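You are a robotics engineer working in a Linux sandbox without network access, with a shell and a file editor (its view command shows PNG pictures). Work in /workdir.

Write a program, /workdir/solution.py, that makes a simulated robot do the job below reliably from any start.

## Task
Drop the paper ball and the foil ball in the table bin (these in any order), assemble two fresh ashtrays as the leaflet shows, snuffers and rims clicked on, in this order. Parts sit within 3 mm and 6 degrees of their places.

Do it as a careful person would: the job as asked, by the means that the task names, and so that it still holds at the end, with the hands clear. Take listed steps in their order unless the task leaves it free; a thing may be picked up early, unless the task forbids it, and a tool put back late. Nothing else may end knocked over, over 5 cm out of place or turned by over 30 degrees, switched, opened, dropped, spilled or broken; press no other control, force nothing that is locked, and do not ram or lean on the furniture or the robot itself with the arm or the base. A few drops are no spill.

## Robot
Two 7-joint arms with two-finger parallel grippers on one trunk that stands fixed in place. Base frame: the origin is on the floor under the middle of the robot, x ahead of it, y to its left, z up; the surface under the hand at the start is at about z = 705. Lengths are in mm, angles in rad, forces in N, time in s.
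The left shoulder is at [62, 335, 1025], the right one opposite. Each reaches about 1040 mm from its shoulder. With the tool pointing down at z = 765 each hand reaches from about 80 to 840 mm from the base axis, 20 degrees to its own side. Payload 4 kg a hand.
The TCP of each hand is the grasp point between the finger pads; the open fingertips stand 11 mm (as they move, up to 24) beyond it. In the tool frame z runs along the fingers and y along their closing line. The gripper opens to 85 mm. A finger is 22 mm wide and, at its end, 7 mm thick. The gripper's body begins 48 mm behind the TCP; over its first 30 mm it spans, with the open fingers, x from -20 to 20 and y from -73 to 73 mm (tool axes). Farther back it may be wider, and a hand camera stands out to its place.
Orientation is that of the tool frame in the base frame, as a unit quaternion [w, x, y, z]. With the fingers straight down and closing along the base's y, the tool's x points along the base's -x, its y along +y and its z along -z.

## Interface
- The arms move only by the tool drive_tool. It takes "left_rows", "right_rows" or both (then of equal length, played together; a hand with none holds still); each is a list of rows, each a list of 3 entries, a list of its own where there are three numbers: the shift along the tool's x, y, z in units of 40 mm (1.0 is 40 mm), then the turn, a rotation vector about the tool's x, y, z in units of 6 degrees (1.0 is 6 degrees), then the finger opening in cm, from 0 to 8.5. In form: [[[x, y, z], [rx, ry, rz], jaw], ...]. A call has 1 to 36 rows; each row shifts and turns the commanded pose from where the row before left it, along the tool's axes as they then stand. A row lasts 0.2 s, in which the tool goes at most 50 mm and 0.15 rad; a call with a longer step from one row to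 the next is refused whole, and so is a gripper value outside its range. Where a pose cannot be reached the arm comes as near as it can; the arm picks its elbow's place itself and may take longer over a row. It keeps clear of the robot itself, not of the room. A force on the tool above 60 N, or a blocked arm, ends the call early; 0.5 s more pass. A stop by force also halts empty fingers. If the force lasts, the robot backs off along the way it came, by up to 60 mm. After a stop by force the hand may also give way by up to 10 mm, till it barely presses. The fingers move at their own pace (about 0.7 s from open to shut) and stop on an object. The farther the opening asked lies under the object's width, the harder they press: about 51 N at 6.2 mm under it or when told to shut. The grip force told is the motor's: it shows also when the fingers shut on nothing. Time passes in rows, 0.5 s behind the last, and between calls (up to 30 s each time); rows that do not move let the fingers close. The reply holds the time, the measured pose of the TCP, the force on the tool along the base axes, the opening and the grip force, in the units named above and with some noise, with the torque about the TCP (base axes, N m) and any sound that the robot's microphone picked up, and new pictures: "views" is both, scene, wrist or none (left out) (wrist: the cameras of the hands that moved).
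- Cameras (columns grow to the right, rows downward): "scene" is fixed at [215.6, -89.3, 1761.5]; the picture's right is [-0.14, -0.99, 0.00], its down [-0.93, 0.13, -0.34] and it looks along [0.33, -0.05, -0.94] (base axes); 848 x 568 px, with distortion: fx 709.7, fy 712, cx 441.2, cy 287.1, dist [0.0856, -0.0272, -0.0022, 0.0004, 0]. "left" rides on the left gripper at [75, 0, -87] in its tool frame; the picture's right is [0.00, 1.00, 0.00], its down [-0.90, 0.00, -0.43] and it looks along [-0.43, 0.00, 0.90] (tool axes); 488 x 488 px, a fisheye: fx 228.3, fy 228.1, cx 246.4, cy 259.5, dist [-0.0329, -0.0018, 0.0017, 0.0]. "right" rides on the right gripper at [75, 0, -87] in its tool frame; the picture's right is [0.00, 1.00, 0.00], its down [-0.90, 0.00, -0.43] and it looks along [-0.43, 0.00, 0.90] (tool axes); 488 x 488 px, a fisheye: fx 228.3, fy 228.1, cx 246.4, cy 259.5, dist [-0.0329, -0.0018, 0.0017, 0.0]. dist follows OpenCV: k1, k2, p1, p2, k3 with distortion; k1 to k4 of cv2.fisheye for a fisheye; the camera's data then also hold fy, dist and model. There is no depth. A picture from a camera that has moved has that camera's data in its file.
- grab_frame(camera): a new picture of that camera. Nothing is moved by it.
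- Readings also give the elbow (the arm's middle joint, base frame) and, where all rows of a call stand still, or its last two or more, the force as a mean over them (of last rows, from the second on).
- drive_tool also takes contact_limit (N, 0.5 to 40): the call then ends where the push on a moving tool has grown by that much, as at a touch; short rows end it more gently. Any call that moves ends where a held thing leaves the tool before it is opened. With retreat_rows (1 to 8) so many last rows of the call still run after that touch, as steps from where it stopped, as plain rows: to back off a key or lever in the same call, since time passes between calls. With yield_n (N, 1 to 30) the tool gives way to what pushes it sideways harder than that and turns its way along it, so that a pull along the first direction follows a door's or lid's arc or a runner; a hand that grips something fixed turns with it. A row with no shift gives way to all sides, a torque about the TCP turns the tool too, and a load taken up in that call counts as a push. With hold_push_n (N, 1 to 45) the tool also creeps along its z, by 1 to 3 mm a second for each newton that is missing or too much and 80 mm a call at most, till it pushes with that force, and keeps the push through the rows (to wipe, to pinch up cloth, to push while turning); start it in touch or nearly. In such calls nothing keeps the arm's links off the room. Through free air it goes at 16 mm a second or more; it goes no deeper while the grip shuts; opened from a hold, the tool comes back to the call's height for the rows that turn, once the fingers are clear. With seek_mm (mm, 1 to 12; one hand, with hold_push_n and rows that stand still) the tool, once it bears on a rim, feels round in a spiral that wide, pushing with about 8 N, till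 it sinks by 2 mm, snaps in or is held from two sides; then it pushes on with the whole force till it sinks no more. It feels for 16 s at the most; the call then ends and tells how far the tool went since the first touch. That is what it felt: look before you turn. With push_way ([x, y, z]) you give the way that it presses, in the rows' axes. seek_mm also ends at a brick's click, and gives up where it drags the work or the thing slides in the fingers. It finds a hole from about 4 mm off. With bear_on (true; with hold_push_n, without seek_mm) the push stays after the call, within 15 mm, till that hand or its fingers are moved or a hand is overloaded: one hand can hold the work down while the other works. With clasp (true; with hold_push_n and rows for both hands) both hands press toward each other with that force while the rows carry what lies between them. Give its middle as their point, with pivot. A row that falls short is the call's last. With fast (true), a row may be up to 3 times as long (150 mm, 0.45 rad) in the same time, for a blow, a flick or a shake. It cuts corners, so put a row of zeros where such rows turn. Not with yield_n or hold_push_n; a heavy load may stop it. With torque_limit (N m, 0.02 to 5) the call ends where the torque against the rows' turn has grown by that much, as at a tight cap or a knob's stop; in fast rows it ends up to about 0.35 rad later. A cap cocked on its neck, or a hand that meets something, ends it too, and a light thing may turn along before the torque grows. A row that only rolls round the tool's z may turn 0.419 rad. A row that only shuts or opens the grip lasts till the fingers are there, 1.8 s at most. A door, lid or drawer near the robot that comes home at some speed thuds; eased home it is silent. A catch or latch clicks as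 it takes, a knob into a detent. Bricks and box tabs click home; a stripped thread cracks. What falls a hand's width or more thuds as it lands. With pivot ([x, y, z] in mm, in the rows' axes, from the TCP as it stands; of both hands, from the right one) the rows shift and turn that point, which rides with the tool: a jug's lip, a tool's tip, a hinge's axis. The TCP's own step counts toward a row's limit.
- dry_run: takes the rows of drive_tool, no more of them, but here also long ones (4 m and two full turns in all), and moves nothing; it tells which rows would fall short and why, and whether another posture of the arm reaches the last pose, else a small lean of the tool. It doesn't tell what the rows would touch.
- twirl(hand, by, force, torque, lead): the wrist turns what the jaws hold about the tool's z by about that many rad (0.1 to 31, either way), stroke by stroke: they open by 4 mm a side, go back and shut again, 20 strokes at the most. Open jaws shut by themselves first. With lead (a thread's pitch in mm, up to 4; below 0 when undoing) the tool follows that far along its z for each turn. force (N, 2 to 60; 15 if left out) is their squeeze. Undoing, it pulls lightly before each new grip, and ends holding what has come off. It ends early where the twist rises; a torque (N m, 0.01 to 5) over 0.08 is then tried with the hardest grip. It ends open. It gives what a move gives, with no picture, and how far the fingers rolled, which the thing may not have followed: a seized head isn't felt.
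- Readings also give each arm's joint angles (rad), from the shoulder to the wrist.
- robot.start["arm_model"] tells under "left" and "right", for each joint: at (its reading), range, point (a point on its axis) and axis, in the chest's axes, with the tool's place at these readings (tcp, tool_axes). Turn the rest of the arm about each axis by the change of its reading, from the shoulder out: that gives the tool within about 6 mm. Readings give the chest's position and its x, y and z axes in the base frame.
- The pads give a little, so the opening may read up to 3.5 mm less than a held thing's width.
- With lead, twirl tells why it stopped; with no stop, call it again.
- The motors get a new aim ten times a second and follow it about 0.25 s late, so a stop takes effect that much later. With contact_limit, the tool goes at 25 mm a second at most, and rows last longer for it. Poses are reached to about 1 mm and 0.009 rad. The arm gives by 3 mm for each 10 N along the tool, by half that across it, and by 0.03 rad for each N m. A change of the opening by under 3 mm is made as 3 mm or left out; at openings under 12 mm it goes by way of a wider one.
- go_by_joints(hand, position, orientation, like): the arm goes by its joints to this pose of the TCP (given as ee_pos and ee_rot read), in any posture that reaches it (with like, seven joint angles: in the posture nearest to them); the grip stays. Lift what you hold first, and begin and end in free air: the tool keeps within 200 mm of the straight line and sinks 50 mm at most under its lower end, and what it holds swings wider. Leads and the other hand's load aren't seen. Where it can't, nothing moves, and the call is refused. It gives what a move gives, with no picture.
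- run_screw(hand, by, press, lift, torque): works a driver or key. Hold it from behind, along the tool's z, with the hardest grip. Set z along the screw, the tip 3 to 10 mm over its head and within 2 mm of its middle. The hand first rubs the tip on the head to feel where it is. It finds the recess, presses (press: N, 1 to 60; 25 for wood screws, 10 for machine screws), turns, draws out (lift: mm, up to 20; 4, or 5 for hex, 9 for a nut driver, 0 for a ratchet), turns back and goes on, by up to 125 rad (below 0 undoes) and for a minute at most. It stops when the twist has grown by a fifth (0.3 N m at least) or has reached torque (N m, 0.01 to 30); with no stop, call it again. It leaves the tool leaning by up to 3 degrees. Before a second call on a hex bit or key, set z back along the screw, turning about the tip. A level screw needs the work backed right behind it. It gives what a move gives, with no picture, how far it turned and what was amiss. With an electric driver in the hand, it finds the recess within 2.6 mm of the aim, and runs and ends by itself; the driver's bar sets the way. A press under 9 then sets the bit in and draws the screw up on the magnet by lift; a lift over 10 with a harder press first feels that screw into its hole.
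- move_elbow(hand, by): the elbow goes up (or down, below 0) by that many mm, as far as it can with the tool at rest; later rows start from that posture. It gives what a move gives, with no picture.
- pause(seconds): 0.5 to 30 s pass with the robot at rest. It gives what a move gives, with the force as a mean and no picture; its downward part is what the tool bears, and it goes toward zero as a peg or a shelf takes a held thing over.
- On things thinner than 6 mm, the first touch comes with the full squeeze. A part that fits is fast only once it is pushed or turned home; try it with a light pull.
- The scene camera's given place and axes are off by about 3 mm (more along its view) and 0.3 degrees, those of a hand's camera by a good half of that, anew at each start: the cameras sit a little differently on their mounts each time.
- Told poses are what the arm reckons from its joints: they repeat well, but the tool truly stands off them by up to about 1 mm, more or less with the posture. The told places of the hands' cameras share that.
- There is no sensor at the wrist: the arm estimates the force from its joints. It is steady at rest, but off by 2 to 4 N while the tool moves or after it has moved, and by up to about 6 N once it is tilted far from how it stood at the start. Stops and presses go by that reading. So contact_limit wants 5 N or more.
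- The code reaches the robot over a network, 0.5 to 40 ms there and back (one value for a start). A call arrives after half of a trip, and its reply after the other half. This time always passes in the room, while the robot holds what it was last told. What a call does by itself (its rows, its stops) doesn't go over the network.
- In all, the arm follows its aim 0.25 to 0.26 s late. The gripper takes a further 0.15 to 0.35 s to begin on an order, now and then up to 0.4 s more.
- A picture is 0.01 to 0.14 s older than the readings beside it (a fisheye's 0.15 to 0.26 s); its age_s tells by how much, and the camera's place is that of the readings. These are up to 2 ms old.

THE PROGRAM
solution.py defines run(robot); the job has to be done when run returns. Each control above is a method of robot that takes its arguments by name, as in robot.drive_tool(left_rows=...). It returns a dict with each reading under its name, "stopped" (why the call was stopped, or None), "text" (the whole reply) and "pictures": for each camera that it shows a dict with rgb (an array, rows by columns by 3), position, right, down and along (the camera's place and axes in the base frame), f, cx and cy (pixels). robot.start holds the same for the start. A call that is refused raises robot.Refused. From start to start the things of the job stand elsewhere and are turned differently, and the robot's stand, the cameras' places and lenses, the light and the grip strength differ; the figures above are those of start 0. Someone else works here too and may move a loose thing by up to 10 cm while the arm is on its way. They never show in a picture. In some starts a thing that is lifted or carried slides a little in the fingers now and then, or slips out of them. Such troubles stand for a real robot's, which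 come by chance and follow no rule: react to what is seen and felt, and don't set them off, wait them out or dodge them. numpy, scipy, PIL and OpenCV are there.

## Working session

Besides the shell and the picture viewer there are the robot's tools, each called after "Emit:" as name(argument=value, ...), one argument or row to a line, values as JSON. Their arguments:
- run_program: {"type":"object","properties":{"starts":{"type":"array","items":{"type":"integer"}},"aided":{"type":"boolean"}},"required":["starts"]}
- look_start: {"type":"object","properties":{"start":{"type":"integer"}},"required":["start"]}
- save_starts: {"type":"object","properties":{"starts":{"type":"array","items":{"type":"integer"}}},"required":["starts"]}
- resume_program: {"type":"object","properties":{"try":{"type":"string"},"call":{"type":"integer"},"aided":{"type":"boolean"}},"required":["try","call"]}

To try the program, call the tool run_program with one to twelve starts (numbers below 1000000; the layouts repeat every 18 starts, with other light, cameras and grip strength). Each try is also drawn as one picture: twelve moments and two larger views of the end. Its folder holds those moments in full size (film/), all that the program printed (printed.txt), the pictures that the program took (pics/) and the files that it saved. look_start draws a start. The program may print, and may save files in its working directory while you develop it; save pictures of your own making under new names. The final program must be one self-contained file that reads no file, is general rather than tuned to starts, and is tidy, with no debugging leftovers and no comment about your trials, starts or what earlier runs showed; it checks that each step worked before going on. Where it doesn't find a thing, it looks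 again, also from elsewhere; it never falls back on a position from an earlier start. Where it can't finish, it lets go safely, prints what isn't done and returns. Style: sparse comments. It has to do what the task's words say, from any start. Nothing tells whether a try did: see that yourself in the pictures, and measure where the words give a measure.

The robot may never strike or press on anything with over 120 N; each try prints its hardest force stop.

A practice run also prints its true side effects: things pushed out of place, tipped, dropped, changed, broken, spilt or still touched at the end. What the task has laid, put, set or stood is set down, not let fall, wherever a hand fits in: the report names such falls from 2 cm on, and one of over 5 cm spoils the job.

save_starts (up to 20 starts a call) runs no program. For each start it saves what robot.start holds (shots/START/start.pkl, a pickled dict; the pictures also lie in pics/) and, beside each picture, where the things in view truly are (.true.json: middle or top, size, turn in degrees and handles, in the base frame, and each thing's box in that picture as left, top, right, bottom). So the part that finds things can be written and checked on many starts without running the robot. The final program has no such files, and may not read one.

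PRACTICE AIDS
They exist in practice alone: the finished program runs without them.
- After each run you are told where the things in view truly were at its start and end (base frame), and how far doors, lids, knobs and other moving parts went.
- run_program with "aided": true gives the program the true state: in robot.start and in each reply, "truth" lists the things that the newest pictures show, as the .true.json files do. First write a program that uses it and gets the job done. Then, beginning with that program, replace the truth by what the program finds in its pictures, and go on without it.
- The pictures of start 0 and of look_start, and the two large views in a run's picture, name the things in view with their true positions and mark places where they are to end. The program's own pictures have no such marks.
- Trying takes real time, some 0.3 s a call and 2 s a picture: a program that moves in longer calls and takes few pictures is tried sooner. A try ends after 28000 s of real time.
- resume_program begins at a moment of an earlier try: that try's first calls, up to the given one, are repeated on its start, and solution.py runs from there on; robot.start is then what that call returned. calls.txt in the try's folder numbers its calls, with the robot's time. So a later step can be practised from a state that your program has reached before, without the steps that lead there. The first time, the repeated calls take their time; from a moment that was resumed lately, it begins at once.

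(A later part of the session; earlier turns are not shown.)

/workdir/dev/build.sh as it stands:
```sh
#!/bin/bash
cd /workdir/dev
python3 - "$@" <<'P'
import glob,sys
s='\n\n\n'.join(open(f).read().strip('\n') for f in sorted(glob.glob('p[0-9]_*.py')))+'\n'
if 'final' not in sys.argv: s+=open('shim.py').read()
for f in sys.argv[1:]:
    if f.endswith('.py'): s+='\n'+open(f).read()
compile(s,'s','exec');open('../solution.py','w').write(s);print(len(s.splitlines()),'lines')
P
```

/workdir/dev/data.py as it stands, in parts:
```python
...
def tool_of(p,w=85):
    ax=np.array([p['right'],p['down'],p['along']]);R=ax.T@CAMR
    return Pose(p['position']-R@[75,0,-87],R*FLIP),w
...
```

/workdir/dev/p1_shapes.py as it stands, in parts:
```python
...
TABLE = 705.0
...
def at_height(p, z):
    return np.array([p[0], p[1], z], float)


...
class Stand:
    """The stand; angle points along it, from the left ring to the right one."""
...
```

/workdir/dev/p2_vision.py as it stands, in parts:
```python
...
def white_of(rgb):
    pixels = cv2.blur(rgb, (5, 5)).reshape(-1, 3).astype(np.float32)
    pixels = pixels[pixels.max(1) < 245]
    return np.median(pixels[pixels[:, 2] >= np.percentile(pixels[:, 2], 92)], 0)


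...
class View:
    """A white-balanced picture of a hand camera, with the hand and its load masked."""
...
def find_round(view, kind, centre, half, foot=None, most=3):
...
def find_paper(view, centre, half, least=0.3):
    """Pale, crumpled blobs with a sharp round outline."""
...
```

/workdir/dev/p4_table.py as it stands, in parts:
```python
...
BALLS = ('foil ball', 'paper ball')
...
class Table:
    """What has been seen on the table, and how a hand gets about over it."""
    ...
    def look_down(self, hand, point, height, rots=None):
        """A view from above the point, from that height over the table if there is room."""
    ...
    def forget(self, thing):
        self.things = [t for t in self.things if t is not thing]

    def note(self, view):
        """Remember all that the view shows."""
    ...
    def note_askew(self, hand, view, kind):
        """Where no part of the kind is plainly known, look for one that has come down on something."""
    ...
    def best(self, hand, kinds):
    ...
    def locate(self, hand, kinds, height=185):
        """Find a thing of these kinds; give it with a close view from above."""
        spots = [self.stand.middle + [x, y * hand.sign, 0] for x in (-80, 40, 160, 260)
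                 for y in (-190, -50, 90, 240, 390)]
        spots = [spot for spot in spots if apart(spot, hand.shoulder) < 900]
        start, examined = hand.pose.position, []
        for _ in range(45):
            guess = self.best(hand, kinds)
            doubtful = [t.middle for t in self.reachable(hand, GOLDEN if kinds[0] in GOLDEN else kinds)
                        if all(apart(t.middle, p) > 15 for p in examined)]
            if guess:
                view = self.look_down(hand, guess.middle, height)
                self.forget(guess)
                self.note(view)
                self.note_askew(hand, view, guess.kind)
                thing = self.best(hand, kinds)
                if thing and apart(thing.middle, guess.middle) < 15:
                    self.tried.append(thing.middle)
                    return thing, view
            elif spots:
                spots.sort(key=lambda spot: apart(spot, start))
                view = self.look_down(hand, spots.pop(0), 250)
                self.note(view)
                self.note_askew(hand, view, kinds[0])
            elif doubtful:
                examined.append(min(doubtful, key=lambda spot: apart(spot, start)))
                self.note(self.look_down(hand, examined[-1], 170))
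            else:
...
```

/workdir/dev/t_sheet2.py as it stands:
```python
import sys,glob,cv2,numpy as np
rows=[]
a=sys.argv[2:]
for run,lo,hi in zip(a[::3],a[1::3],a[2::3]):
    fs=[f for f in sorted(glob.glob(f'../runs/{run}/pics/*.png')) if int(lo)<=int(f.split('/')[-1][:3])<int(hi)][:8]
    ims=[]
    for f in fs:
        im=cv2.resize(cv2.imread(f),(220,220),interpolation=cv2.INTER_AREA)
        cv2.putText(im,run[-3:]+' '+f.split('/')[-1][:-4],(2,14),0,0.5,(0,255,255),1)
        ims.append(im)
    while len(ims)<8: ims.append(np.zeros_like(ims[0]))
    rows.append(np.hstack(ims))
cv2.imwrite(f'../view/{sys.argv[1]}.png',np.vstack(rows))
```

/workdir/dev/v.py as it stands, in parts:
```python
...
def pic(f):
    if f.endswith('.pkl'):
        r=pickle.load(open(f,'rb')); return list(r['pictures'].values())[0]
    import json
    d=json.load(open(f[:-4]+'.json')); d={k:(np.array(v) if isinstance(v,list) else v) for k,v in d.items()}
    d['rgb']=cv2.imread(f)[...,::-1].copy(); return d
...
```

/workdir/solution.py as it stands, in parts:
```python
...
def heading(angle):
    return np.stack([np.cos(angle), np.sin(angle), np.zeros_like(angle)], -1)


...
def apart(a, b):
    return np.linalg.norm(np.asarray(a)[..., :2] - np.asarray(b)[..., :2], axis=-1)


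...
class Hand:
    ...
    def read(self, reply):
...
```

View /workdir/view/s3.png

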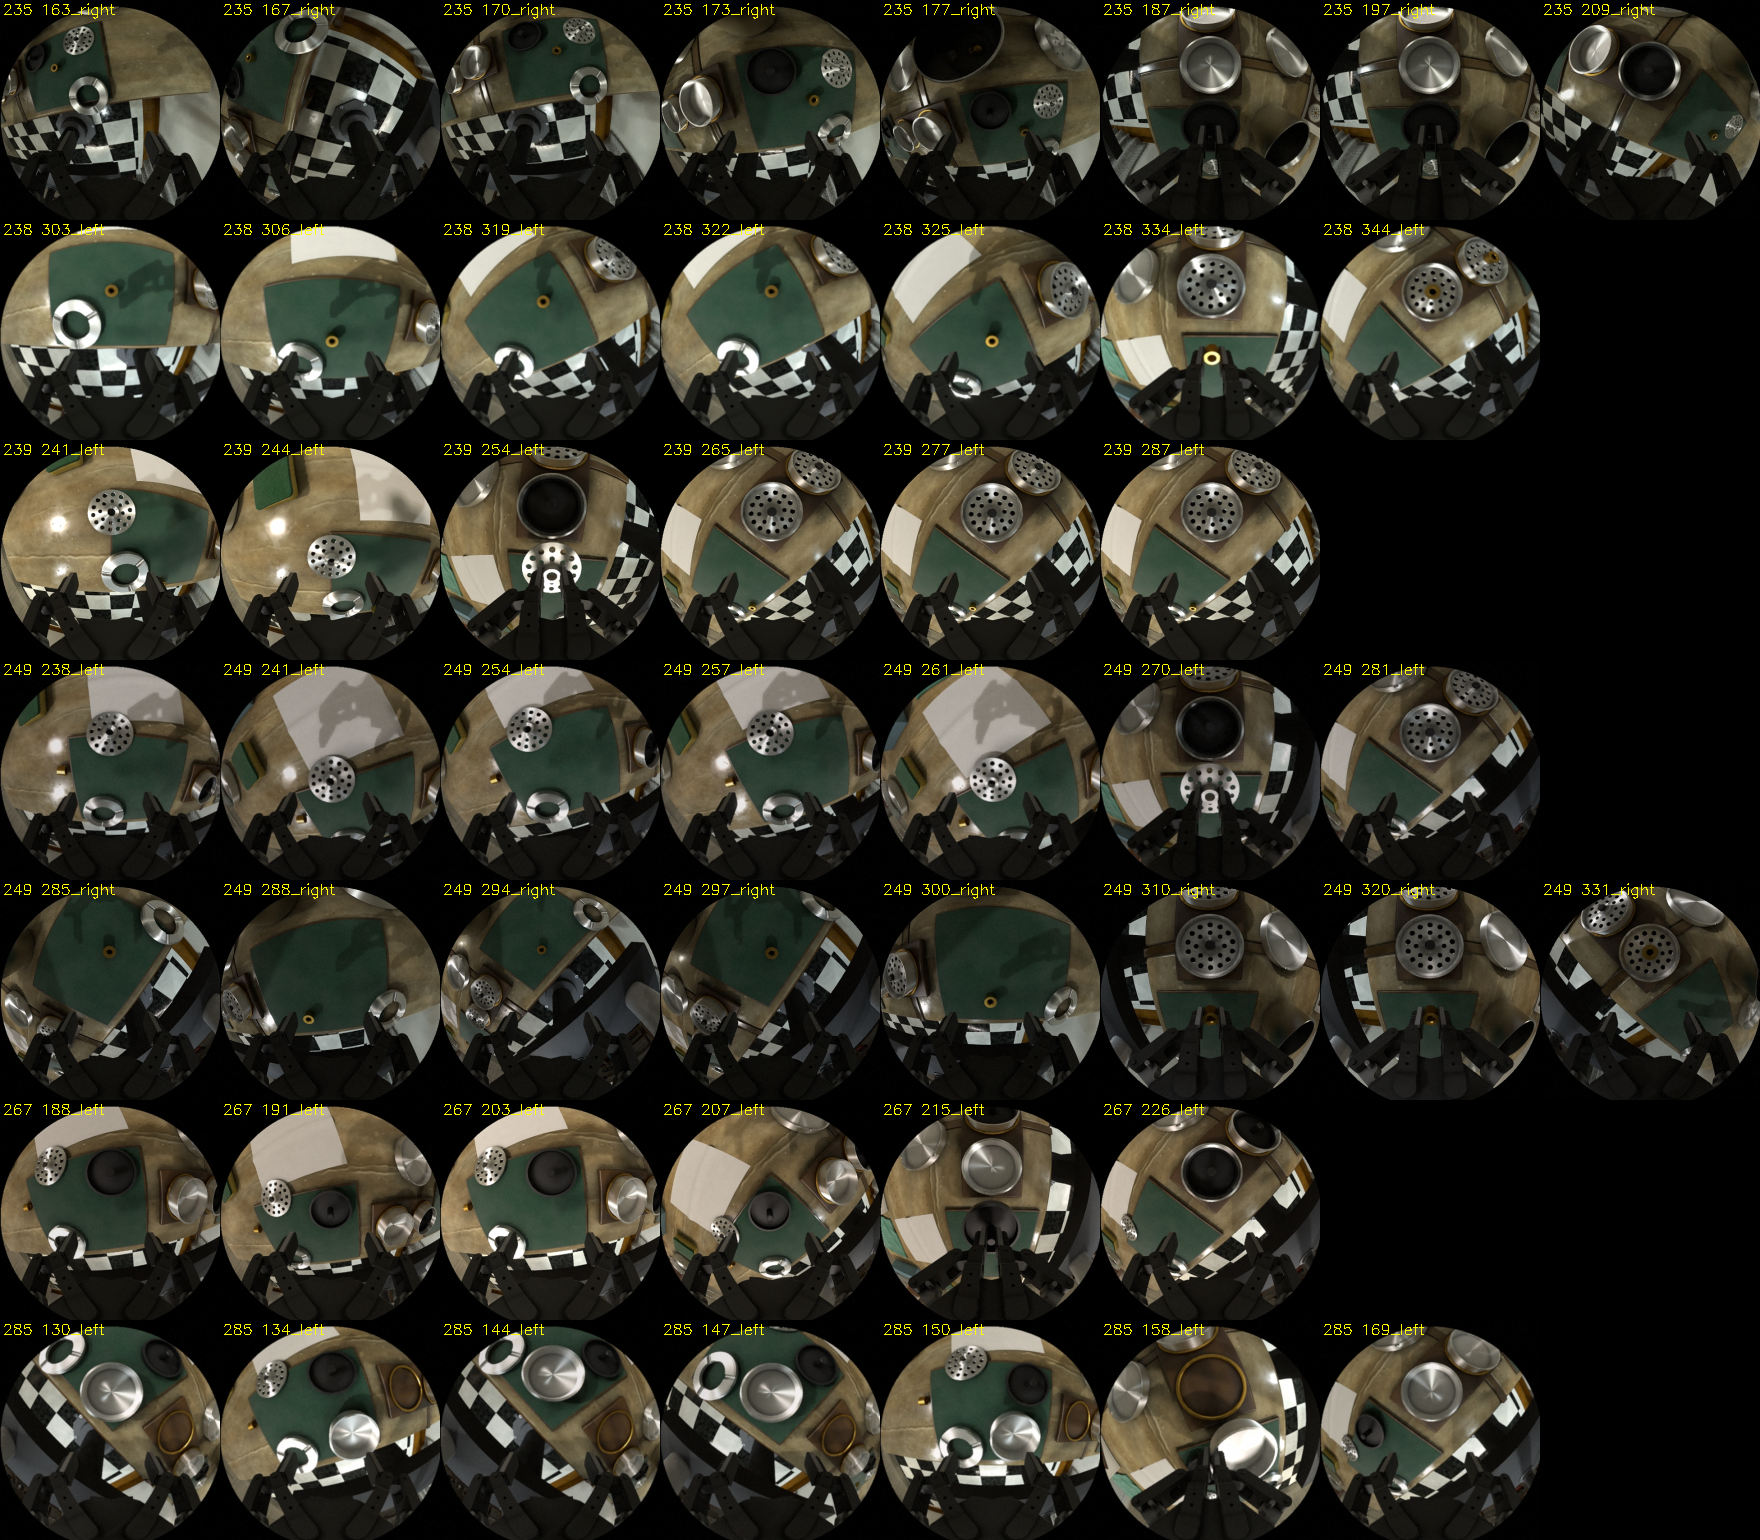

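```bash
cd /workdir/dev && cat > t_calls.py <<'EOF'
import sys,glob
def show(run,pic,after=1):
    d=f'../runs/{run}/'
    fs=[f.split('/')[-1][:3] for f in sorted(glob.glob(d+'pics/*.png')) if not f.split('/')[-1].startswith('000')]
    k=fs.index('%03d'%pic)
    L=[l.split() for l in open(d+'calls.txt')]
    g=[i for i,l in enumerate(L) if l[3]=='grab_frame']
    print(run,pic,' '.join('%.1f'%(float(L[i][1])-float(L[i-1][1])) for i in range(g[k]+1,g[k+after])))
for run,a,b in [('238',306,325),('249',241,261),('249',288,300),('267',191,207),('285',134,150),('235',187,197),('249',310,320)]:
    show('030_start'+run,a);show('030_start'+run,b);print()
EOF
python3 t_calls.py; sed -n 722,788p ../solution.py; sed -n 1134,1150p ../solution.py; sed -n 142,152p ../solution.py; sed -n 464,499p ../solution.py; cat v.py | head -30
```

```text
030_start238 306 1.8 0.7 0.8 1.9 1.8 0.7 2.3 1.1 1.3 3.0 0.7
030_start238 325 1.9 0.7 1.9 1.8 0.7 2.6 0.7

030_start249 241 2.4 0.8 0.7 1.7 1.8 0.7 1.2 1.1 1.4 2.8 0.7
030_start249 261 2.1 0.7 0.7 1.8 1.7 0.7 2.7 0.7

030_start249 288 1.1 1.4 2.4 0.7
030_start249 300 1.8 0.7 0.8 1.9 1.7 0.9 3.5 0.7

030_start267 191 2.0 0.7 0.7 2.2 1.5 0.7 0.4 1.3 2.4 0.7
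030_start267 207 2.4 0.7 2.1 1.7 0.7 1.9 0.7

030_start285 134 2.2 0.7 0.7 1.7 1.0 1.4 3.7 0.7
030_start285 150 2.2 2.3 1.7 0.7 3.8 0.7

030_start235 187 1.7 0.7 0.7 0.7 1.7 1.1 1.3 1.5 0.7
030_start235 197 1.6 0.8 0.6 0.8 4.8 1.5 0.7 3.5 0.7

030_start249 310 1.7 0.7 0.8 0.7 1.7 1.1 1.4 1.8 0.7
030_start249 320 1.7 0.8 0.7 0.7 1.9 1.5 0.7 3.3 0.7

    def drive(self, rows, **options):
        """Play the rows; tell whether they were stopped."""
        return any(self.read(self.robot.drive_tool(**{self.side + '_rows': rows[k:k + 36]}, **options))
                   for k in range(0, len(rows), 36))

    def rest(self, rows=1, **options):
        return self.drive([[[0, 0, 0], [0, 0, 0], self.jaw / 10]] * rows, **options)

    def grip(self, opening):
        self.jaw = float(np.clip(opening, 0, 85))
        self.rest(3)

    def move(self, *poses, within=4.0):
        for _ in range(3):
            stopped = self.drive(self.rows(poses, 30 if self.load else 45))
            if self.load and not self.pinches():
                raise Mishap('the %s slipped out' % self.load.kind)
            if stopped:
                raise Mishap('a move was stopped')
            poses = poses[-1:]
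            miss = np.linalg.norm(self.pose.position - poses[0].position)
            if miss < within:
                break
        if miss > 8 or Rotation.from_matrix(self.pose.rot.T @ poses[0].rot).magnitude() > 0.06:
            raise Mishap('a pose is out of reach')

    def feel(self, pose, step=2.0, limit=6.0):
        """Go toward the pose as far as the first touch; tell whether there was one."""
        return self.drive(self.rows([pose], step), contact_limit=limit)

    def rise(self, by):
        self.move(shifted(self.pose, UP * by))

    def back_off(self, by):
        self.drive(self.rows([shifted(self.pose, UP * by)], 15))

    def look(self):
        self.rest()
        picture = self.robot.grab_frame(camera=self.side)['pictures'][self.side]
        view = View(picture, self.white, self.mount, self.pose, self.width)
        if self.load:
            view.hide(self.held().cage())
        return view

    def take(self, thing):
        self.load, self.misfits = in_hand(thing, self.pose), 0

    def held(self):
        return self.load.moved(self.pose.rot, self.pose.position)

    def bulk(self, opening, spacing, more=()):
        """Points on the hand and between its fingertips, and the extra room that each wants."""
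        blocks = hand_blocks(opening)
        sweep = np.linspace([0, -opening / 2, 0], [0, opening / 2, 0], 30) - tip_reach(opening) * UP
        groups = [(block_points(b, spacing), 0) for b in blocks[:4]] + [(block_points(b, 16), 8) for b in blocks[4:]]
        groups += [(points, 0) for points in (sweep - [11, 0, 0], sweep, sweep + [11, 0, 0], *more)]
        return np.concatenate([g for g, _ in groups]), np.concatenate([[room] * len(g) for g, room in groups])

    def laden(self):
        return self.bulk(max(self.jaw, self.width), 12, [self.load.cage()] if self.load else [])

    def pinches(self):
        return self.width > 2 and self.squeeze > 3

    def cramped(self):
        return not self.load and self.pose.rot[2, 2] > 0.97 and abs(wrap(self.joints[4])) > 1.2

def reach_round(hand, pose, thing):
    if hand.feel(pose, 4, 6.5):
        if np.linalg.norm(hand.pose.position - pose.position) > 4.5:
            raise Mishap('the fingers do not get round the %s' % thing.kind)
        hand.rise(2)


def lower_into(hand, pose, part):
    """Lower the load to the pose, or a little to each side if it has caught before; tell whether it is in."""
    around = (*(1.2 * circle(3)), *(-1.2 * circle(3)), *(2.2 * circle(6))) if hand.misfits else ()
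    for aside in (0 * UP, *around):
        hand.move(shifted(pose, aside + (part.entry - part.rest + 4) * UP), within=0.3)
        touched = hand.feel(shifted(pose, aside - 8 * UP))
        if not hand.pinches() or hand.held().foot[2] < part.inside:
            return touched and hand.pinches()
    return False

class Bounds:
    """The room that the hands keep to: before the leaning leaflet, and near the work to either side."""

    def __init__(self, back, middle):
        self.back, self.middle = back, middle

    def distance(self, points):
        x, y, z = np.moveaxis(points, -1, 0)
        return np.minimum(self.back + 0.15 * (z - TABLE) - x, 600 - np.abs(y - self.middle))


def looks_right(view, thing):
    """0 to 1: how well the surface inside the outline fits the kind."""
    kind, top = thing.kind, thing.shape.outer[-1]
    if kind == 'ring':
        colours, free = view.polar(thing, [47.2], 7)
        return ramp(yellowness(colours), 0.15, 0.25)[free].mean() if free.any() else 0.0
    if kind == 'grate':
        return view.share(thing, [25, 37], 3, 'steel') * ramp(hole_pattern(view, thing)[0], 0.02, 0.07)
    if kind == 'rim':
        return (view.share(thing, [32, 37, 42], 14, 'steel') * ramp(notch_pattern(view, thing)[0], 0.01, 0.03)
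                * (1.15 - 0.3 * view.share(thing, [8, 16, 22], 14, 'steel')))
    if kind == 'seated dish':
        return ramp(view.share(thing, [42], 34, 'steel'), 0.2, 0.6)
    return view.share(thing, np.linspace(0.15, 0.85, 8) * top[0], top[1], thing.shape.colour) ** 2


def find_round(view, kind, centre, half, foot=None, most=3):
    shape = SHAPES[kind]
    foot = shape.foot if foot is None else foot
    (radius, top), step = shape.outer[-1], 2.0
    points, colours, free = view.plan(at_height(centre, foot + top), half + radius, step)
    score = roundness(contrast(colours, kind), free, radius / step)
    inner = shape.bore[0][0] / step if shape.bore else 0
    filled = disc_mean(likeness(colours, shape.colour) * free, inner, radius / step)
    score *= ramp(filled, 0.05, 0.25) if kind in ('ring', 'seated dish') else ramp(filled, 0.3, 0.7)
    found = []
    for i, j in peaks(score, 0.25, 21, most + 3) + [(len(score) // 2,) * 2]:
        start = Thing(kind, at_height(points[i, j], foot))
        level = kind not in WIDE
        thing = fit([view], start, (10, 10, 1 if level else 3), 0.005 if level else 0.08)
        thing.score *= looks_right(view, thing)
        if thing.score > 0.45 and all(apart(thing.foot, t.foot) > radius for t in found):
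            found.append(thing)
    return sorted(found, key=lambda t: -t.score)[:most]


import pickle,sys,numpy as np,cv2
def pic(f):
    if f.endswith('.pkl'):
        r=pickle.load(open(f,'rb')); return list(r['pictures'].values())[0]
    import json
    d=json.load(open(f[:-4]+'.json')); d={k:(np.array(v) if isinstance(v,list) else v) for k,v in d.items()}
    d['rgb']=cv2.imread(f)[...,::-1].copy(); return d
def mont(ims,out,cols=2,gamma=1.0):
    h=max(i.shape[0] for i in ims);w=max(i.shape[1] for i in ims)
    rows=(len(ims)+cols-1)//cols
    M=np.zeros((rows*h,cols*w,3),np.uint8)
    for k,i in enumerate(ims):
        if i.ndim==2:i=np.dstack([i]*3)
        M[k//cols*h:k//cols*h+i.shape[0],k%cols*w:k%cols*w+i.shape[1]]=np.clip(i,0,255)
    M=(255*(M/255.)**gamma).astype(np.uint8)
    cv2.imwrite(out,M[...,::-1])
def crop(im,x0,y0,x1,y1,s): return cv2.resize(im[y0:y1,x0:x1],None,fx=s,fy=s,interpolation=cv2.INTER_CUBIC)
```

```bash
cd /workdir/dev && cat > t_234.py <<'EOF'
from data import *
def vw(run,n,side='right'):
    d=f'../runs/{run}/pics/'
    p=pic(d+f'{n:03d}_{side}.png')
    return View(p,white_of(pic(d+f'000_{side}.png')['rgb']),np.zeros(6),*tool_of(p))
if __name__=='__main__':
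  for n in (50,78,89,92,110,113):
    v=vw('030_start234',n)
    c,h=at_height(v.position,TABLE+14),0.8*(v.position[2]-TABLE)
    print(n,v.position,[(t.middle.round(),round(float(t.score),2)) for t in find_paper(v,c,h,0.05)])
    print('   tray',[(t.foot.round(),round(float(t.score),2)) for t in find_round(v,'tray',c,h)])
    T=Table();T.stand=Stand(np.array([493,-90,716.]),1.7);T.note(v)
    print('   ',[(t.kind,t.foot[:2].round(),round(float(t.score),2)) for t in T.things])
EOF
python3 t_234.py
```

```text
50 [ 640.6 -177.7  891.2] [(array([676., -45., 719.]), 1.07)]
   tray [(array([675., -76., 704.]), 0.63)]
    [('tray', array([675., -76.]), 0.63), ('liner', array([ 558., -302.]), 0.93), ('paper ball', array([676., -45.]), 1.07), ('foil ball', array([ 643., -178.]), 1.03)]
78 [674.9 -44.  891. ] [(array([677., -50., 719.]), 0.2)]
   tray [(array([676., -75., 703.]), 0.9)]
    [('tray', array([676., -75.]), 0.9)]
89 [ 652.1 -178.7  956.8] [(array([675., -47., 719.]), 0.87)]
   tray [(array([676., -75., 704.]), 0.82)]
    [('bin', array([ 683., -288.]), 0.95), ('tray', array([676., -75.]), 0.82), ('liner', array([ 558., -302.]), 0.94), ('paper ball', array([675., -47.]), 0.87)]
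92 [673.2 -46.  891.2] [(array([677., -49., 719.]), 0.16)]
   tray [(array([676., -75., 703.]), 0.94)]
    [('tray', array([676., -75.]), 0.94)]
110 [ 752.  -179.5  955.4] [(array([677., -48., 719.]), 0.92), (array([ 845., -358.,  719.]), 0.07), (array([ 873., -230.,  719.]), 0.18), (array([ 889., -258.,  719.]), 0.07), (array([883., -62., 719.]), 0.19), (array([ 867., -170.,  719.]), 0.15)]
   tray [(array([676., -75., 704.]), 0.7), (array([ 824., -373.,  705.]), 0.55)]
    [('bin', array([ 683., -287.]), 0.99), ('bowl', array([ 828., -387.]), 0.95), ('tray', array([676., -75.]), 0.7), ('paper ball', array([677., -48.]), 0.92)]
113 [675.6 -47.9 890.5] [(array([678., -49., 719.]), 0.39)]
   tray [(array([676., -75., 703.]), 0.91)]
    [('tray', array([676., -75.]), 0.91), ('paper ball', array([678., -49.]), 0.39)]
```

```bash
cd /workdir/dev && sed -n 857,936p ../solution.py && cat > t_paper.py <<'EOF'
from t_234 import *
from multiprocessing import Pool
def job(d):
    run=d.split('/')[-1]
    fs=[int(f.split('/')[-1][:3]) for f in sorted(glob.glob(d+'/pics/*_right.png'))][1:26]
    rec=[]
    for n in fs:
        v=vw(run,n)
        p=pic(f'{d}/pics/{n:03d}_right.png')
        if p['along'][2]>-0.98: continue
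        c,h=at_height(v.position,TABLE+14),0.8*(v.position[2]-TABLE)
        rec.append((n,v.position,[(t.middle,float(t.score)) for t in find_paper(v,c,h,0.02)]))
    c=[(s,m) for n,p,F in rec[:8] for m,s in F if 520<m[0]<780]
    if not c: return run+' none'
    m=max(c,key=lambda x:x[0])[1]
    out=[]
    for n,p,F in rec:
        if apart(p,m)<0.8*(p[2]-TABLE):
            s=max([s for q,s in F if apart(q,m)<12],default=0)
            out.append(('*' if apart(p,m)<12 and p[2]<900 else '')+'%d:%.2f'%(apart(p,m),s))
            if out[-1][0]=='*' and s>0.3: break
    return run+' '+' '.join(out)
if __name__=='__main__':
    ds=sorted(sum((glob.glob(f'../runs/{r}_*') for r in('015','026','028','030')),[]))
    with Pool(4) as P:
        for l in P.imap(job,ds): print(l)
EOF
timeout 550 python3 t_paper.py
```

```text
    def support(self, thing):
        """The height of what lies under a small thing."""
        column = at_height(thing.middle, 0) + UP * np.arange(SEAT + 42, TABLE, -1.0)[:, None]
        gaps = np.min([o.distance(column) for o in self.obstacles(thing) if o is not self.bounds], 0)
        return column[gaps < 0.1, 2].max(initial=TABLE)

    def off_walls(self, thing):
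        """A small thing, shifted so that it lies inside any wall round it."""
        for o in self.things:
            wall, way = o.shape.solid[0][0], at_height(o.foot - thing.middle, 0)
            gap = wall - np.linalg.norm(way)
            if 0 < gap < thing.radius:
                thing = thing.moved(np.eye(3), (thing.radius - gap) * unit(way))
        return thing

    def settle(self, thing):
        """Correct a small thing's place so that it rests on what is under it."""
        self.forget(thing)
        thing = self.off_walls(thing)
        half = thing.radius if thing.tilt > 45 else thing.height / 2
        self.things.append(thing.moved(np.eye(3), (self.support(thing) + half - thing.middle[2]) * UP))
        return self.things[-1]

    def in_sight(self, thing, view):
        line = np.linspace(thing.middle, view.position, 40)[4:]
        return all(o.distance(line).min() > 6 for o in self.things if o is not thing)

    def crowding(self, poses, bulk, room, skip=None):
        points = np.concatenate([pose.position + bulk[0] @ pose.rot.T for pose in poses])
        wanted = room + np.tile(bulk[1], len(poses))
        total = 0.0
        for o in self.obstacles(skip):
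            near, weight = slice(None), 1.0
            if not isinstance(o, Thing):
                gaps = o.distance(points)
            elif min(apart(o.middle, pose.position) for pose in poses) < 300:
                near, weight = points[:, 2] < o.middle[2] + o.height + 40, 0.3 if o.kind in BALLS else 1.0
                gaps = o.distance(points[near], skip and skip.middle)
            else:
                continue
            total += weight * ((wanted[near] - gaps).max(initial=0) + 6 * min(-gaps.min(initial=0), 2))
        return total

    def choose(self, hand, options, bulk, room, skip=None):
        """The cost and the pose of the best of (cost, pose) options; those like one that failed come dearer."""
        def effort(pose):
            unlike = [apart(pose.position, p.position) / 40 + np.linalg.norm(pose.rot - p.rot) for p in hand.failed]
            return (hand.strain(pose) + 0.3 * abs(hand.angles(pose)[1] - yaw)
                    + sum(8 * max(1 - d, 0) for d in unlike))

        yaw = hand.angles(hand.pose)[1]
        cost, pose = cheapest([(cost + effort(pose), pose) for cost, pose in options],
                              lambda pose: 3 * self.crowding([pose, shifted(pose, 25 * UP)], bulk, room, skip))
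        hand.chosen = [pose]
        return cost, pose

    def travel(self, hand, goal, within=4.0):
        """Go up, across and down to the goal, no higher than needed."""
        bulk, ends = hand.laden(), (hand.pose, goal)
        low = TABLE + 42 - min((bulk[0] @ pose.rot[2]).min() for pose in ends)
        ways = []
        for z in range(0, 160, 12):
            way = [shifted(pose, UP * max(low + z - pose.position[2], 0)) for pose in ends]
            ways.append((0.02 * z + 0.3 * max(map(hand.strain, [*ends, *hand.path(way, 60, 0.4)])), way))
        _, way = cheapest(ways, lambda way: self.crowding(hand.path(way, 30, 0.3), bulk, 10))
        hand.move(*way, goal, within=within)

    def look_down(self, hand, point, height, rots=None):
        """A view from above the point, from that height over the table if there is room."""
        if not hand.load:
            hand.jaw = 85.0
        options = [(cost + 0.06 * lift, Pose(at_height(point, TABLE + height + lift) - rot @ CAMERA, rot))
                   for cost, rot in rots or attitudes(hand, point) for lift in (0, 10, 20, 35, 50, 70, 95)]
        _, pose = self.choose(hand, options, hand.laden(), 10)
        self.travel(hand, pose)
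        if hand.cramped():
            hand.unfold()
            self.travel(hand, pose)
        return hand.look()

015_start108 none
015_start109 none
015_start110 none
015_start111 none
015_start112 43:1.18
015_start113 none
015_start114 none
015_start115 none
015_start116 none
015_start117 none
015_start118 40:0.82
015_start119 none
026_start210 none
026_start211 none
026_start212 none
026_start213 none
026_start214 none
026_start215 74:0.84
026_start216 none
026_start217 none
026_start218 none
026_start219 none
026_start220 45:1.26
026_start221 none
028_start222 none
028_start223 none
028_start224 none
028_start225 none
028_start226 37:0.80
028_start227 none
028_start228 none
028_start229 none
028_start230 none
028_start231 none
028_start232 none
028_start233 none
030_start234 none
030_start235 none
030_start236 none
030_start237 none
030_start238 39:0.69
030_start239 none
030_start246 none
030_start248 none
030_start249 none
030_start251 none
030_start267 none
030_start285 none
```

```bash
cd /workdir/dev && sed -i "/along/d" t_paper.py && timeout 560 python3 t_paper.py
```

```text
015_start108 202:0.00 140:0.92 149:0.30 138:0.76 60:1.12 *3:0.86
015_start109 135:0.79 137:0.97 63:1.02 17:0.91 *2:0.99
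015_start110 123:0.95 132:1.04 140:0.81 65:1.14 *3:0.86
015_start111 129:0.55 98:0.70 118:0.60 114:0.82 51:0.69 178:0.73 *0:0.79
015_start112 127:1.06 129:1.01 70:1.16 *4:0.91
015_start113 107:0.68 135:0.93 48:0.56 108:0.62 *1:0.75
015_start114 166:0.71 126:1.00 161:1.01 141:0.74 74:1.16 *5:0.77
015_start115 97:0.99 151:0.78 63:1.22 *11:0.80
015_start116 107:0.18 96:0.79 121:0.47 68:1.05 16:0.53 *0:0.13 73:0.42
015_start117 103:0.82 115:0.33 60:0.90 21:0.90 180:0.64 *3:0.87
015_start118 159:1.03 79:1.08 *2:0.78
015_start119 122:0.99 131:0.99 67:0.67 132:0.57 *0:0.77
026_start210 101:0.81 113:0.85 119:0.37 52:0.97 43:0.88 *4:0.70
026_start211 146:1.00 159:0.00 137:0.83 *3:0.83
026_start212 126:0.82 61:0.85 17:1.17 *2:0.77
026_start213 80:1.25 100:0.88 131:0.88 85:0.87 134:0.24 *2:0.79
026_start214 155:0.95 116:0.92 144:0.24 50:0.79 125:0.93 *5:0.96
026_start215 116:0.72 159:0.36 52:0.78 70:0.84 173:0.00 *1:0.69
026_start216 202:0.00 145:1.22 149:0.36 138:0.89 65:1.02 *0:0.93
026_start217 134:1.10 136:1.00 61:1.09 18:0.86 *3:0.92
026_start218 128:0.74 130:0.27 142:0.74 67:0.84 *6:0.70
026_start219 130:0.07 97:0.15 124:0.15 110:0.86 48:0.53 180:0.53 *3:0.51
026_start220 125:0.76 126:1.25 72:1.18 *2:0.89
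026_start221 107:0.61 133:0.17 49:0.45 108:0.80 *3:0.58
028_start222 164:1.02 124:0.98 160:0.95 141:0.74 71:1.19 *1:0.81
028_start223 94:0.98 151:0.91 61:0.96 27:0.86 *2:0.91
028_start224 107:0.79 96:0.92 120:0.93 70:1.13 17:0.66 *0:0.81
028_start225 103:0.99 116:0.64 59:0.84 22:0.63 181:0.68 *2:0.92
028_start226 156:0.98 145:0.69 74:1.01 *0:0.49
028_start227 209:0.00 118:0.87 137:1.01 64:0.85 127:0.00 *2:0.32
028_start228 99:1.15 110:1.10 119:1.04 47:0.68 45:1.06 183:0.87 *2:0.41
028_start229 148:1.04 159:0.00 139:0.67 *1:0.88
028_start230 125:0.94 60:0.91 17:1.24 *3:0.88
028_start231 78:1.34 101:0.53 132:0.19 84:0.96 135:0.45 *4:0.94
028_start232 164:0.87 121:0.90 147:0.70 51:0.82 125:0.79 *3:1.08
028_start233 116:1.01 159:0.45 53:1.10 83:0.94 173:1.01 *2:1.16
030_start234 201:0.00 143:1.06 151:0.65 137:1.07 63:1.16 *0:0.20 136:0.87 *2:0.16 196:0.00 154:0.92 *3:0.39
030_start235 132:0.83 136:0.80 60:0.93 *4:0.67
030_start236 122:0.88 134:0.91 135:0.84 60:1.09 *6:0.82
030_start237 132:0.53 94:0.77 124:1.04 110:0.74 50:0.59 176:0.82 *3:0.90
030_start238 130:0.49 129:0.22 74:0.92 *7:0.84
030_start239 107:1.00 134:1.10 48:0.50 108:0.81 *2:1.07
030_start246 99:1.00 111:0.93 120:0.72 150:0.65 137:0.93 50:0.75 43:0.91 *1:0.84
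030_start248 122:0.94 56:1.06 20:1.25 *2:1.06
030_start249 77:1.11 100:0.99 130:0.82 87:0.95 136:0.31 *5:0.80
030_start251 120:0.86 159:0.67 56:0.97 81:1.10 178:0.99 *3:0.98
030_start267 77:0.99 100:0.71 131:0.22 86:0.86 137:0.30 *4:0.84
030_start285 79:1.19 101:0.98 132:0.48 84:0.88 136:0.08 *5:0.78
```

```bash
cd /workdir/dev && cat > t_248.py <<'EOF'
from t_234 import *
for run,hi in (('030_start248',66),('030_start235',48)):
  T=Table();T.stand=Stand(np.array([493,-90,716.]),1.7)
  for f in sorted(glob.glob(f'../runs/{run}/pics/*_right.png'))[1:]:
    n=int(f.split('/')[-1][:3])
    if n>hi:break
    v=vw(run,n)
    c,h=at_height(v.position,TABLE+14),0.8*(v.position[2]-TABLE)
    print(run[-3:],n,v.position.round(),round(h),{k:[(t.foot[:2].round().tolist(),round(float(t.score),2)) for t in find_round(v,k,c,h)] for k in('bin','liner')})
EOF
python3 t_248.py; python3 t_sheet2.py s3 030_start248 1 47 030_start235 1 47; sed -n 820,838p ../solution.py; sed -n 1053,1080p ../solution.py; sed -n 129,141p ../solution.py
```

```text
248 7 [481.  -0. 966.] 208 {'bin': [], 'liner': []}
248 11 [ 652. -194.  996.] 233 {'bin': [([729.0, -305.0], 0.46)], 'liner': [([603.0, -300.0], 0.93)]}
248 15 [ 523. -144.  881.] 141 {'bin': [], 'liner': []}
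248 18 [557. -85. 922.] 173 {'bin': [], 'liner': [([598.0, -283.0], 0.74), ([400.0, 34.0], 0.53)]}
248 22 [491. -79. 880.] 140 {'bin': [], 'liner': [([644.0, 80.0], 0.57)]}
248 26 [ 524. -396.  996.] 233 {'bin': [], 'liner': [([602.0, -301.0], 0.93), ([333.0, -154.0], 0.46)]}
248 47 [ 443. -497.  956.] 201 {'bin': [], 'liner': [([334.0, -372.0], 0.55)]}
248 50 [ 564. -496.  955.] 200 {'bin': [], 'liner': [([602.0, -301.0], 0.68)]}
248 54 [ 445. -347.  956.] 200 {'bin': [], 'liner': [([603.0, -300.0], 0.97)]}
248 57 [ 563. -347.  956.] 200 {'bin': [], 'liner': [([603.0, -300.0], 0.86)]}
248 61 [ 684. -497.  955.] 200 {'bin': [([729.0, -308.0], 0.79)], 'liner': [([602.0, -300.0], 0.72)]}
248 64 [ 729. -304.  936.] 185 {'bin': [([728.0, -305.0], 0.99)], 'liner': [([603.0, -300.0], 0.88)]}
235 7 [478.   0. 964.] 207 {'bin': [], 'liner': [([612.0, 103.0], 0.93), ([398.0, -111.0], 0.46)]}
235 11 [ 716. -193.  995.] 232 {'bin': [([730.0, -279.0], 1.0)], 'liner': [([605.0, -298.0], 0.97), ([772.0, -326.0], 0.47), ([699.0, -325.0], 0.47)]}
235 15 [ 585. -144.  880.] 140 {'bin': [], 'liner': []}
235 18 [622. -88. 920.] 172 {'bin': [], 'liner': [([605.0, -286.0], 0.61)]}
235 22 [554. -77. 882.] 142 {'bin': [], 'liner': []}
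235 26 [ 581. -393.  996.] 233 {'bin': [], 'liner': [([604.0, -297.0], 0.87), ([378.0, -161.0], 0.47)]}
235 47 [ 731. -279.  935.] 184 {'bin': [([729.0, -279.0], 1.0)], 'liner': [([604.0, -298.0], 0.94)]}
def cheapest(options, more):
    """The best of (cost, item) options, counting the further cost more(item) only where it can matter."""
    best = (np.inf, None)
    for cost, item in sorted(options, key=lambda option: option[0]):
        if cost >= best[0]:
            break
        best = min(best, (cost + more(item), item), key=lambda option: option[0])
    return best


def clash(a, b):
    """Whether two findings can't both be true."""
    small, big = sorted((a, b), key=lambda t: t.radius)
    if small.radius < 20 < big.radius and big.kind != 'bin':
        if small.kind in GOLDEN or small.score > {'tray': 0, 'grate': 0.9, 'rim': 0.9}.get(big.kind, 0.65):
            return False
    return apart(a.middle, b.middle) < 0.8 * (a.radius + b.radius)


    def find_stand(self, hand):
        last = self.stand or Stand([480, 0], -np.pi / 2)
        rots = [(cost + 10 * abs(rot[:, 0] @ heading(last.angle)), rot) for cost, rot in attitudes(hand, last.middle)]
        for x, y in ((0, 0), (0, 90), (-80, 0), (80, 0), (0, -90), (-60, 180), (60, -160)):
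            if self.see_stand(self.look_down(hand, last.middle + [x, y * hand.sign, 0], 260, rots)):
                return
        raise Stuck('the stand was not found')

    def tune_camera(self, hand):
        for _ in range(3):
            ahead = hand.azimuth(self.stand.middle)
            views = []
            for yaw, height in ((ahead - 2.0, 175), (ahead, 215), (ahead + 2.0, 175)):
                views.append(self.look_down(hand, self.stand.middle + 40 * heading(yaw), height, [(0, attitude(yaw))]))
            mount, stand = calibrate(views, self.stand)
            if stand.score > 0.55 and np.abs(mount[:3]).max() < 8:
                hand.mount, self.stand = mount, stand
                return
            self.find_stand(hand)

    def survey(self, hand, x, y, height=290):
        self.note(self.look_down(hand, self.stand.middle + [x, y, 0], height))

    def park(self, hand):
        y = self.stand.middle[1] if self.stand else 0
        self.travel(hand, Pose(np.array([400, y + 420 * hand.sign, 900.0]), attitude(0.0)))


class Stand:
    """The stand; angle points along it, from the left ring to the right one."""

    def __init__(self, centre, angle, score=0.0):
        self.middle, self.angle, self.score = at_height(centre, SEAT), angle, score
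        self.rings = [Thing('ring', self.middle + k * RING_PITCH / 2 * heading(angle)) for k in (-1, 1)]

    def distance(self, points):
        d = (points - self.middle) @ turn(UP * self.angle)
        plate = corner_gap(corner_gap(np.abs(d[..., 0]) - 113, np.abs(d[..., 1]) - 57), d[..., 2])
        return np.min([plate] + [ring.distance(points) for ring in self.rings], 0)
```

View /workdir/view/s3.png

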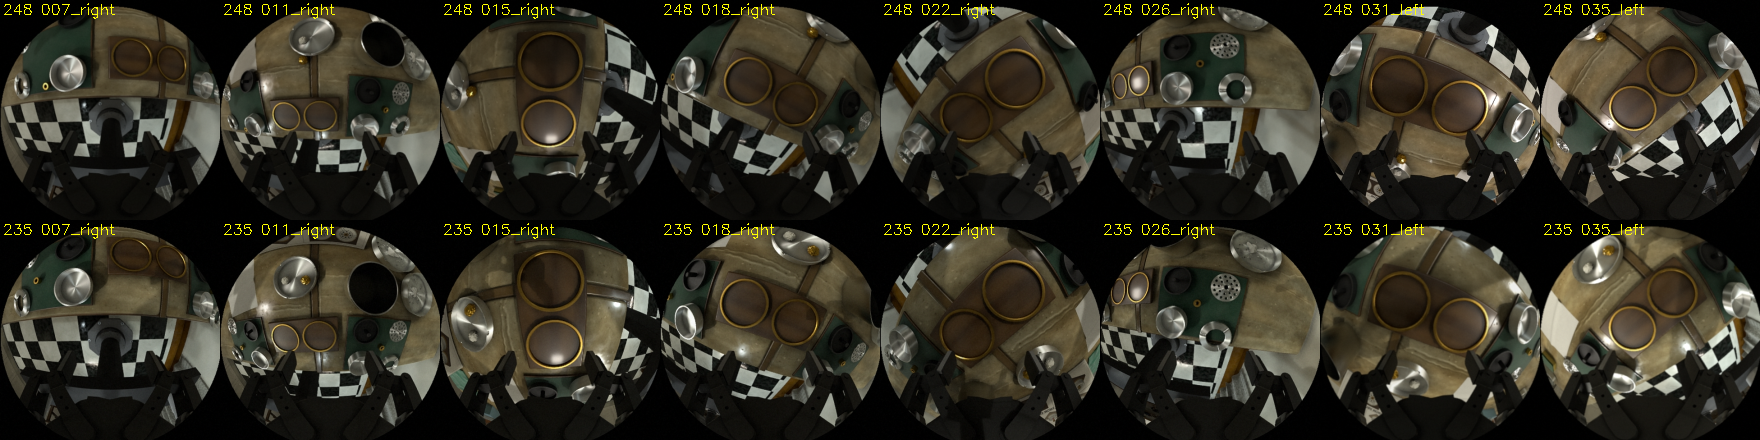

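```bash
cd /workdir/dev && mkdir -p bak5 && cp p[0-9]_*.py bak5/ && python3 - <<'EOF'
s=open('p4_table.py').read()
old="""                view = self.look_down(hand, guess.middle, height)
                self.forget(guess)
                self.note(view)
                self.note_askew(hand, view, guess.kind)
                thing = self.best(hand, kinds)
                if thing and apart(thing.middle, guess.middle) < 15:
                    self.tried.append(thing.middle)
                    return thing, view
"""
new="""                for aside in (0, 65) if guess.kind in BALLS else (0,):  # a ball may not stand out from straight above
                    view = self.look_down(hand, guess.middle - aside * heading(2.4 * attempt), height)
                    self.forget(guess)
                    self.note(view)
                    self.note_askew(hand, view, guess.kind)
                    thing = self.best(hand, kinds)
                    if thing and apart(thing.middle, guess.middle) < 15:
                        self.tried.append(thing.middle)
                        return thing, view
"""
assert s.count(old)==1 and s.count("for _ in range(45):")==1
s=s.replace(old,new).replace("for _ in range(45):","for attempt in range(45):")
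open('p4_table.py','w').write(s)
EOF
./build.sh final && awk 'length>120' ../solution.py | wc -l && diff ../solution.py ../solution_v4.py.bak; cat t_end.py | head -30
```

```text
1550 lines
0
1007c1007
<         for attempt in range(45):
---
>         for _ in range(45):
1012,1020c1012,1019
<                 for aside in (0, 65) if guess.kind in BALLS else (0,):  # a ball may not stand out from straight above
<                     view = self.look_down(hand, guess.middle - aside * heading(2.4 * attempt), height)
<                     self.forget(guess)
<                     self.note(view)
<                     self.note_askew(hand, view, guess.kind)
<                     thing = self.best(hand, kinds)
<                     if thing and apart(thing.middle, guess.middle) < 15:
<                         self.tried.append(thing.middle)
<                         return thing, view
---
>                 view = self.look_down(hand, guess.middle, height)
>                 self.forget(guess)
>                 self.note(view)
>                 self.note_askew(hand, view, guess.kind)
>                 thing = self.best(hand, kinds)
>                 if thing and apart(thing.middle, guess.middle) < 15:
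>                     self.tried.append(thing.middle)
>                     return thing, view
import numpy as np
D={222:"448 16 -97|456 71 457 71 457 71 -98 457 71 456 71 -93|442 -38 443 -38 443 -38 82 443 -38 442 -38 -96",
223:"570 -54 -90|571 2 571 2 571 2 -90 571 2 571 2 -91|571 -110 572 -110 572 -110 92 572 -110 571 -110 -89",
224:"379 -99 -91|381 -44 382 -44 381 -44 88 382 -44 381 -44 28|379 -155 380 -155 380 -155 90 380 -155 379 -155 -92",
225:"573 -44 -94|577 11 577 12 577 11 -94 577 12 577 11 147|569 -100 570 -100 570 -100 87 570 -100 569 -100 -95",
226:"529 44 -128|564 88 565 89 565 88 -127 565 89 564 88 -8|495 0 496 0 495 0 54 496 0 495 0 -128",
227:"514 44 -85|510 100 511 99 511 99 95 511 99 510 100 34|519 -11 519 -11 519 -11 -87 519 -11 519 -11 -85",
228:"428 -5 -90|429 51 430 51 429 51 -90 430 51 429 51 -89|429 -61 430 -61 430 -60 90 430 -61 429 -61 151",
229:"573 -100 -90|nan nan 575 -45 574 -45 -89 575 -45 574 -45 151|574 -156 575 -156 575 -156 91 575 -156 574 -156 32",
230:"524 -109 -90|524 -54 525 -54 525 -54 90 525 -54 524 -54 -91|525 -164 525 -165 526 -165 90 525 -165 525 -164 31",
231:"331 20 -88|330 75 330 76 330 76 94 330 76 330 75 -85|334 -35 335 -36 335 -36 -86 335 -36 334 -35 154",
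232:"454 46 -97|461 101 461 102 461 102 -97 461 102 461 101 25|448 -8 448 -8 448 -8 -96 448 -8 448 -8 -98",
233:"557 -52 -88|555 4 556 3 556 4 93 556 3 555 4 32|560 -107 561 -106 561 -107 -88 561 -106 560 -107 34"}
for s,t in D.items():
    a,*b=[np.array(p.split(),float) for p in t.split('|')];d=[];y=[]
    for k,v in zip((-1,1),b):
        c=a[:2]+k*56*np.array([np.cos(np.radians(a[2])),np.sin(np.radians(a[2]))])
        d+=[np.hypot(*(v[i:i+2]-c)) for i in (0,2,4,7,9)]
        y+=[(v[6]-a[2]+90)%180-90,(v[11]-a[2]+60)%120-60]
    print(s,'worst %.1f mm, %.0f deg'%(np.nanmax(d),np.abs(y).max()))
```

Emit:
run_program(
  starts=[234,116],
)

```text
start 234: the program ran to its end; ended at 546 s after 388 calls; force stops 0; side effects: none; picture: runs/031_start234/film.png
truly, at the start (base frame, mm): paper ball middle [677.0, -50.0, 720.0], turned -92.0 degrees; table bin middle [683.0, -288.0, 755.0], turned -87.0 degrees; foil ball middle [643.0, -178.0, 716.0], turned -17.0 degrees; ashtray stand middle [493.0, -90.0, 716.0], turned -81.0 degrees; steel dish middle [436.0, 141.0, 730.0], turned -92.0 degrees; black liner middle [577.0, 154.0, 731.0], turned 0.0 degrees; steel grate middle [558.0, 269.0, 720.0], turned -92.0 degrees; steel dish middle [440.0, -302.0, 730.0], turned -90.0 degrees; black liner middle [558.0, -302.0, 731.0], turned -90.0 degrees; steel grate middle [558.0, -434.0, 720.0], turned -90.0 degrees; brass snuffer middle [515.0, 87.0, 722.0], turned 88.0 degrees; notched rim middle [443.0, 273.0, 720.0], turned 178.0 degrees; brass snuffer middle [517.0, -513.0, 714.0], turned -4.0 degrees; notched rim middle [443.0, -434.0, 720.0], turned 180.0 degrees; green parts board middle [498.0, -368.0, 709.0], turned -90.0 degrees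; ashtray middle [698.0, -497.0, 724.0], turned -166.0 degrees
truly, at the end (base frame, mm): paper ball middle [680.0, -296.0, 721.0], turned -160.0 degrees; table bin middle [683.0, -288.0, 755.0], turned -87.0 degrees; foil ball middle [700.0, -313.0, 720.0], turned -132.0 degrees; ashtray stand middle [493.0, -90.0, 716.0], turned -81.0 degrees; steel dish middle [485.0, -35.0, 738.0], turned 178.0 degrees; black liner middle [486.0, -36.0, 743.0], turned -80.0 degrees; steel grate middle [486.0, -36.0, 748.0], turned 99.0 degrees; steel dish middle [502.0, -144.0, 738.0], turned -51.0 degrees; black liner middle [503.0, -145.0, 743.0], turned 0.0 degrees; steel grate middle [502.0, -145.0, 748.0], turned -81.0 degrees; brass snuffer middle [486.0, -36.0, 764.0], turned 18.0 degrees; notched rim middle [485.0, -35.0, 757.0], turned 161.0 degrees; brass snuffer middle [503.0, -145.0, 764.0], turned -99.0 degrees; notched rim middle [502.0, -144.0, 757.0], turned -82.0 degrees; green parts board middle [496.0, 205.0, 709.0], turned -92.0 degrees; green parts board middle [498.0, -368.0, 709.0], turned -90.0 degrees

start 116: the program ran to its end; ended at 529 s after 371 calls; force stops 0; side effects: none; picture: runs/031_start116/film.png
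truly, at the start (base frame, mm): paper ball middle [530.0, -96.0, 720.0], turned -91.0 degrees; table bin middle [588.0, -285.0, 755.0], turned -90.0 degrees; foil ball middle [506.0, -161.0, 720.0], turned -104.0 degrees; ashtray stand middle [379.0, -99.0, 716.0], turned -91.0 degrees; steel dish middle [340.0, 102.0, 730.0], turned -90.0 degrees; black liner middle [458.0, 102.0, 731.0], turned -90.0 degrees; steel grate middle [489.0, 213.0, 720.0], turned -143.0 degrees; steel dish middle [335.0, -285.0, 730.0], turned -15.0 degrees; black liner middle [458.0, -302.0, 731.0], turned -90.0 degrees; steel grate middle [458.0, -434.0, 720.0], turned -90.0 degrees; brass snuffer middle [402.0, 168.0, 722.0], turned 180.0 degrees; notched rim middle [343.0, 234.0, 720.0], turned 180.0 degrees; brass snuffer middle [402.0, -368.0, 722.0], turned -180.0 degrees; notched rim middle [343.0, -434.0, 720.0], turned 180.0 degrees; green parts board middle [398.0, -368.0, 709.0], turned -90.0 degrees; ashtray middle [598.0, -497.0, 724.0], turned -166.0 degrees
truly, at the end (base frame, mm): table bin middle [588.0, -285.0, 755.0], turned -90.0 degrees; foil ball middle [579.0, -314.0, 719.0], turned 23.0 degrees; ashtray stand middle [379.0, -99.0, 716.0], turned -91.0 degrees; steel dish middle [381.0, -44.0, 738.0], turned -171.0 degrees; black liner middle [382.0, -44.0, 743.0], turned -161.0 degrees; steel grate middle [381.0, -44.0, 748.0], turned 89.0 degrees; steel dish middle [378.0, -154.0, 738.0], turned 64.0 degrees; black liner middle [379.0, -154.0, 743.0], turned 1.0 degrees; steel grate middle [379.0, -153.0, 748.0], turned 89.0 degrees; brass snuffer middle [382.0, -44.0, 764.0], turned 110.0 degrees; notched rim middle [381.0, -44.0, 757.0], turned 148.0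 degrees; brass snuffer middle [379.0, -154.0, 764.0], turned -98.0 degrees; notched rim middle [378.0, -154.0, 757.0], turned -93.0 degrees; green parts board middle [398.0, -368.0, 709.0], turned -90.0 degrees; green parts board middle [398.0, 168.0, 709.0], turned -90.0 degrees; ashtray middle [598.0, -497.0, 724.0], turned -166.0 degrees
```

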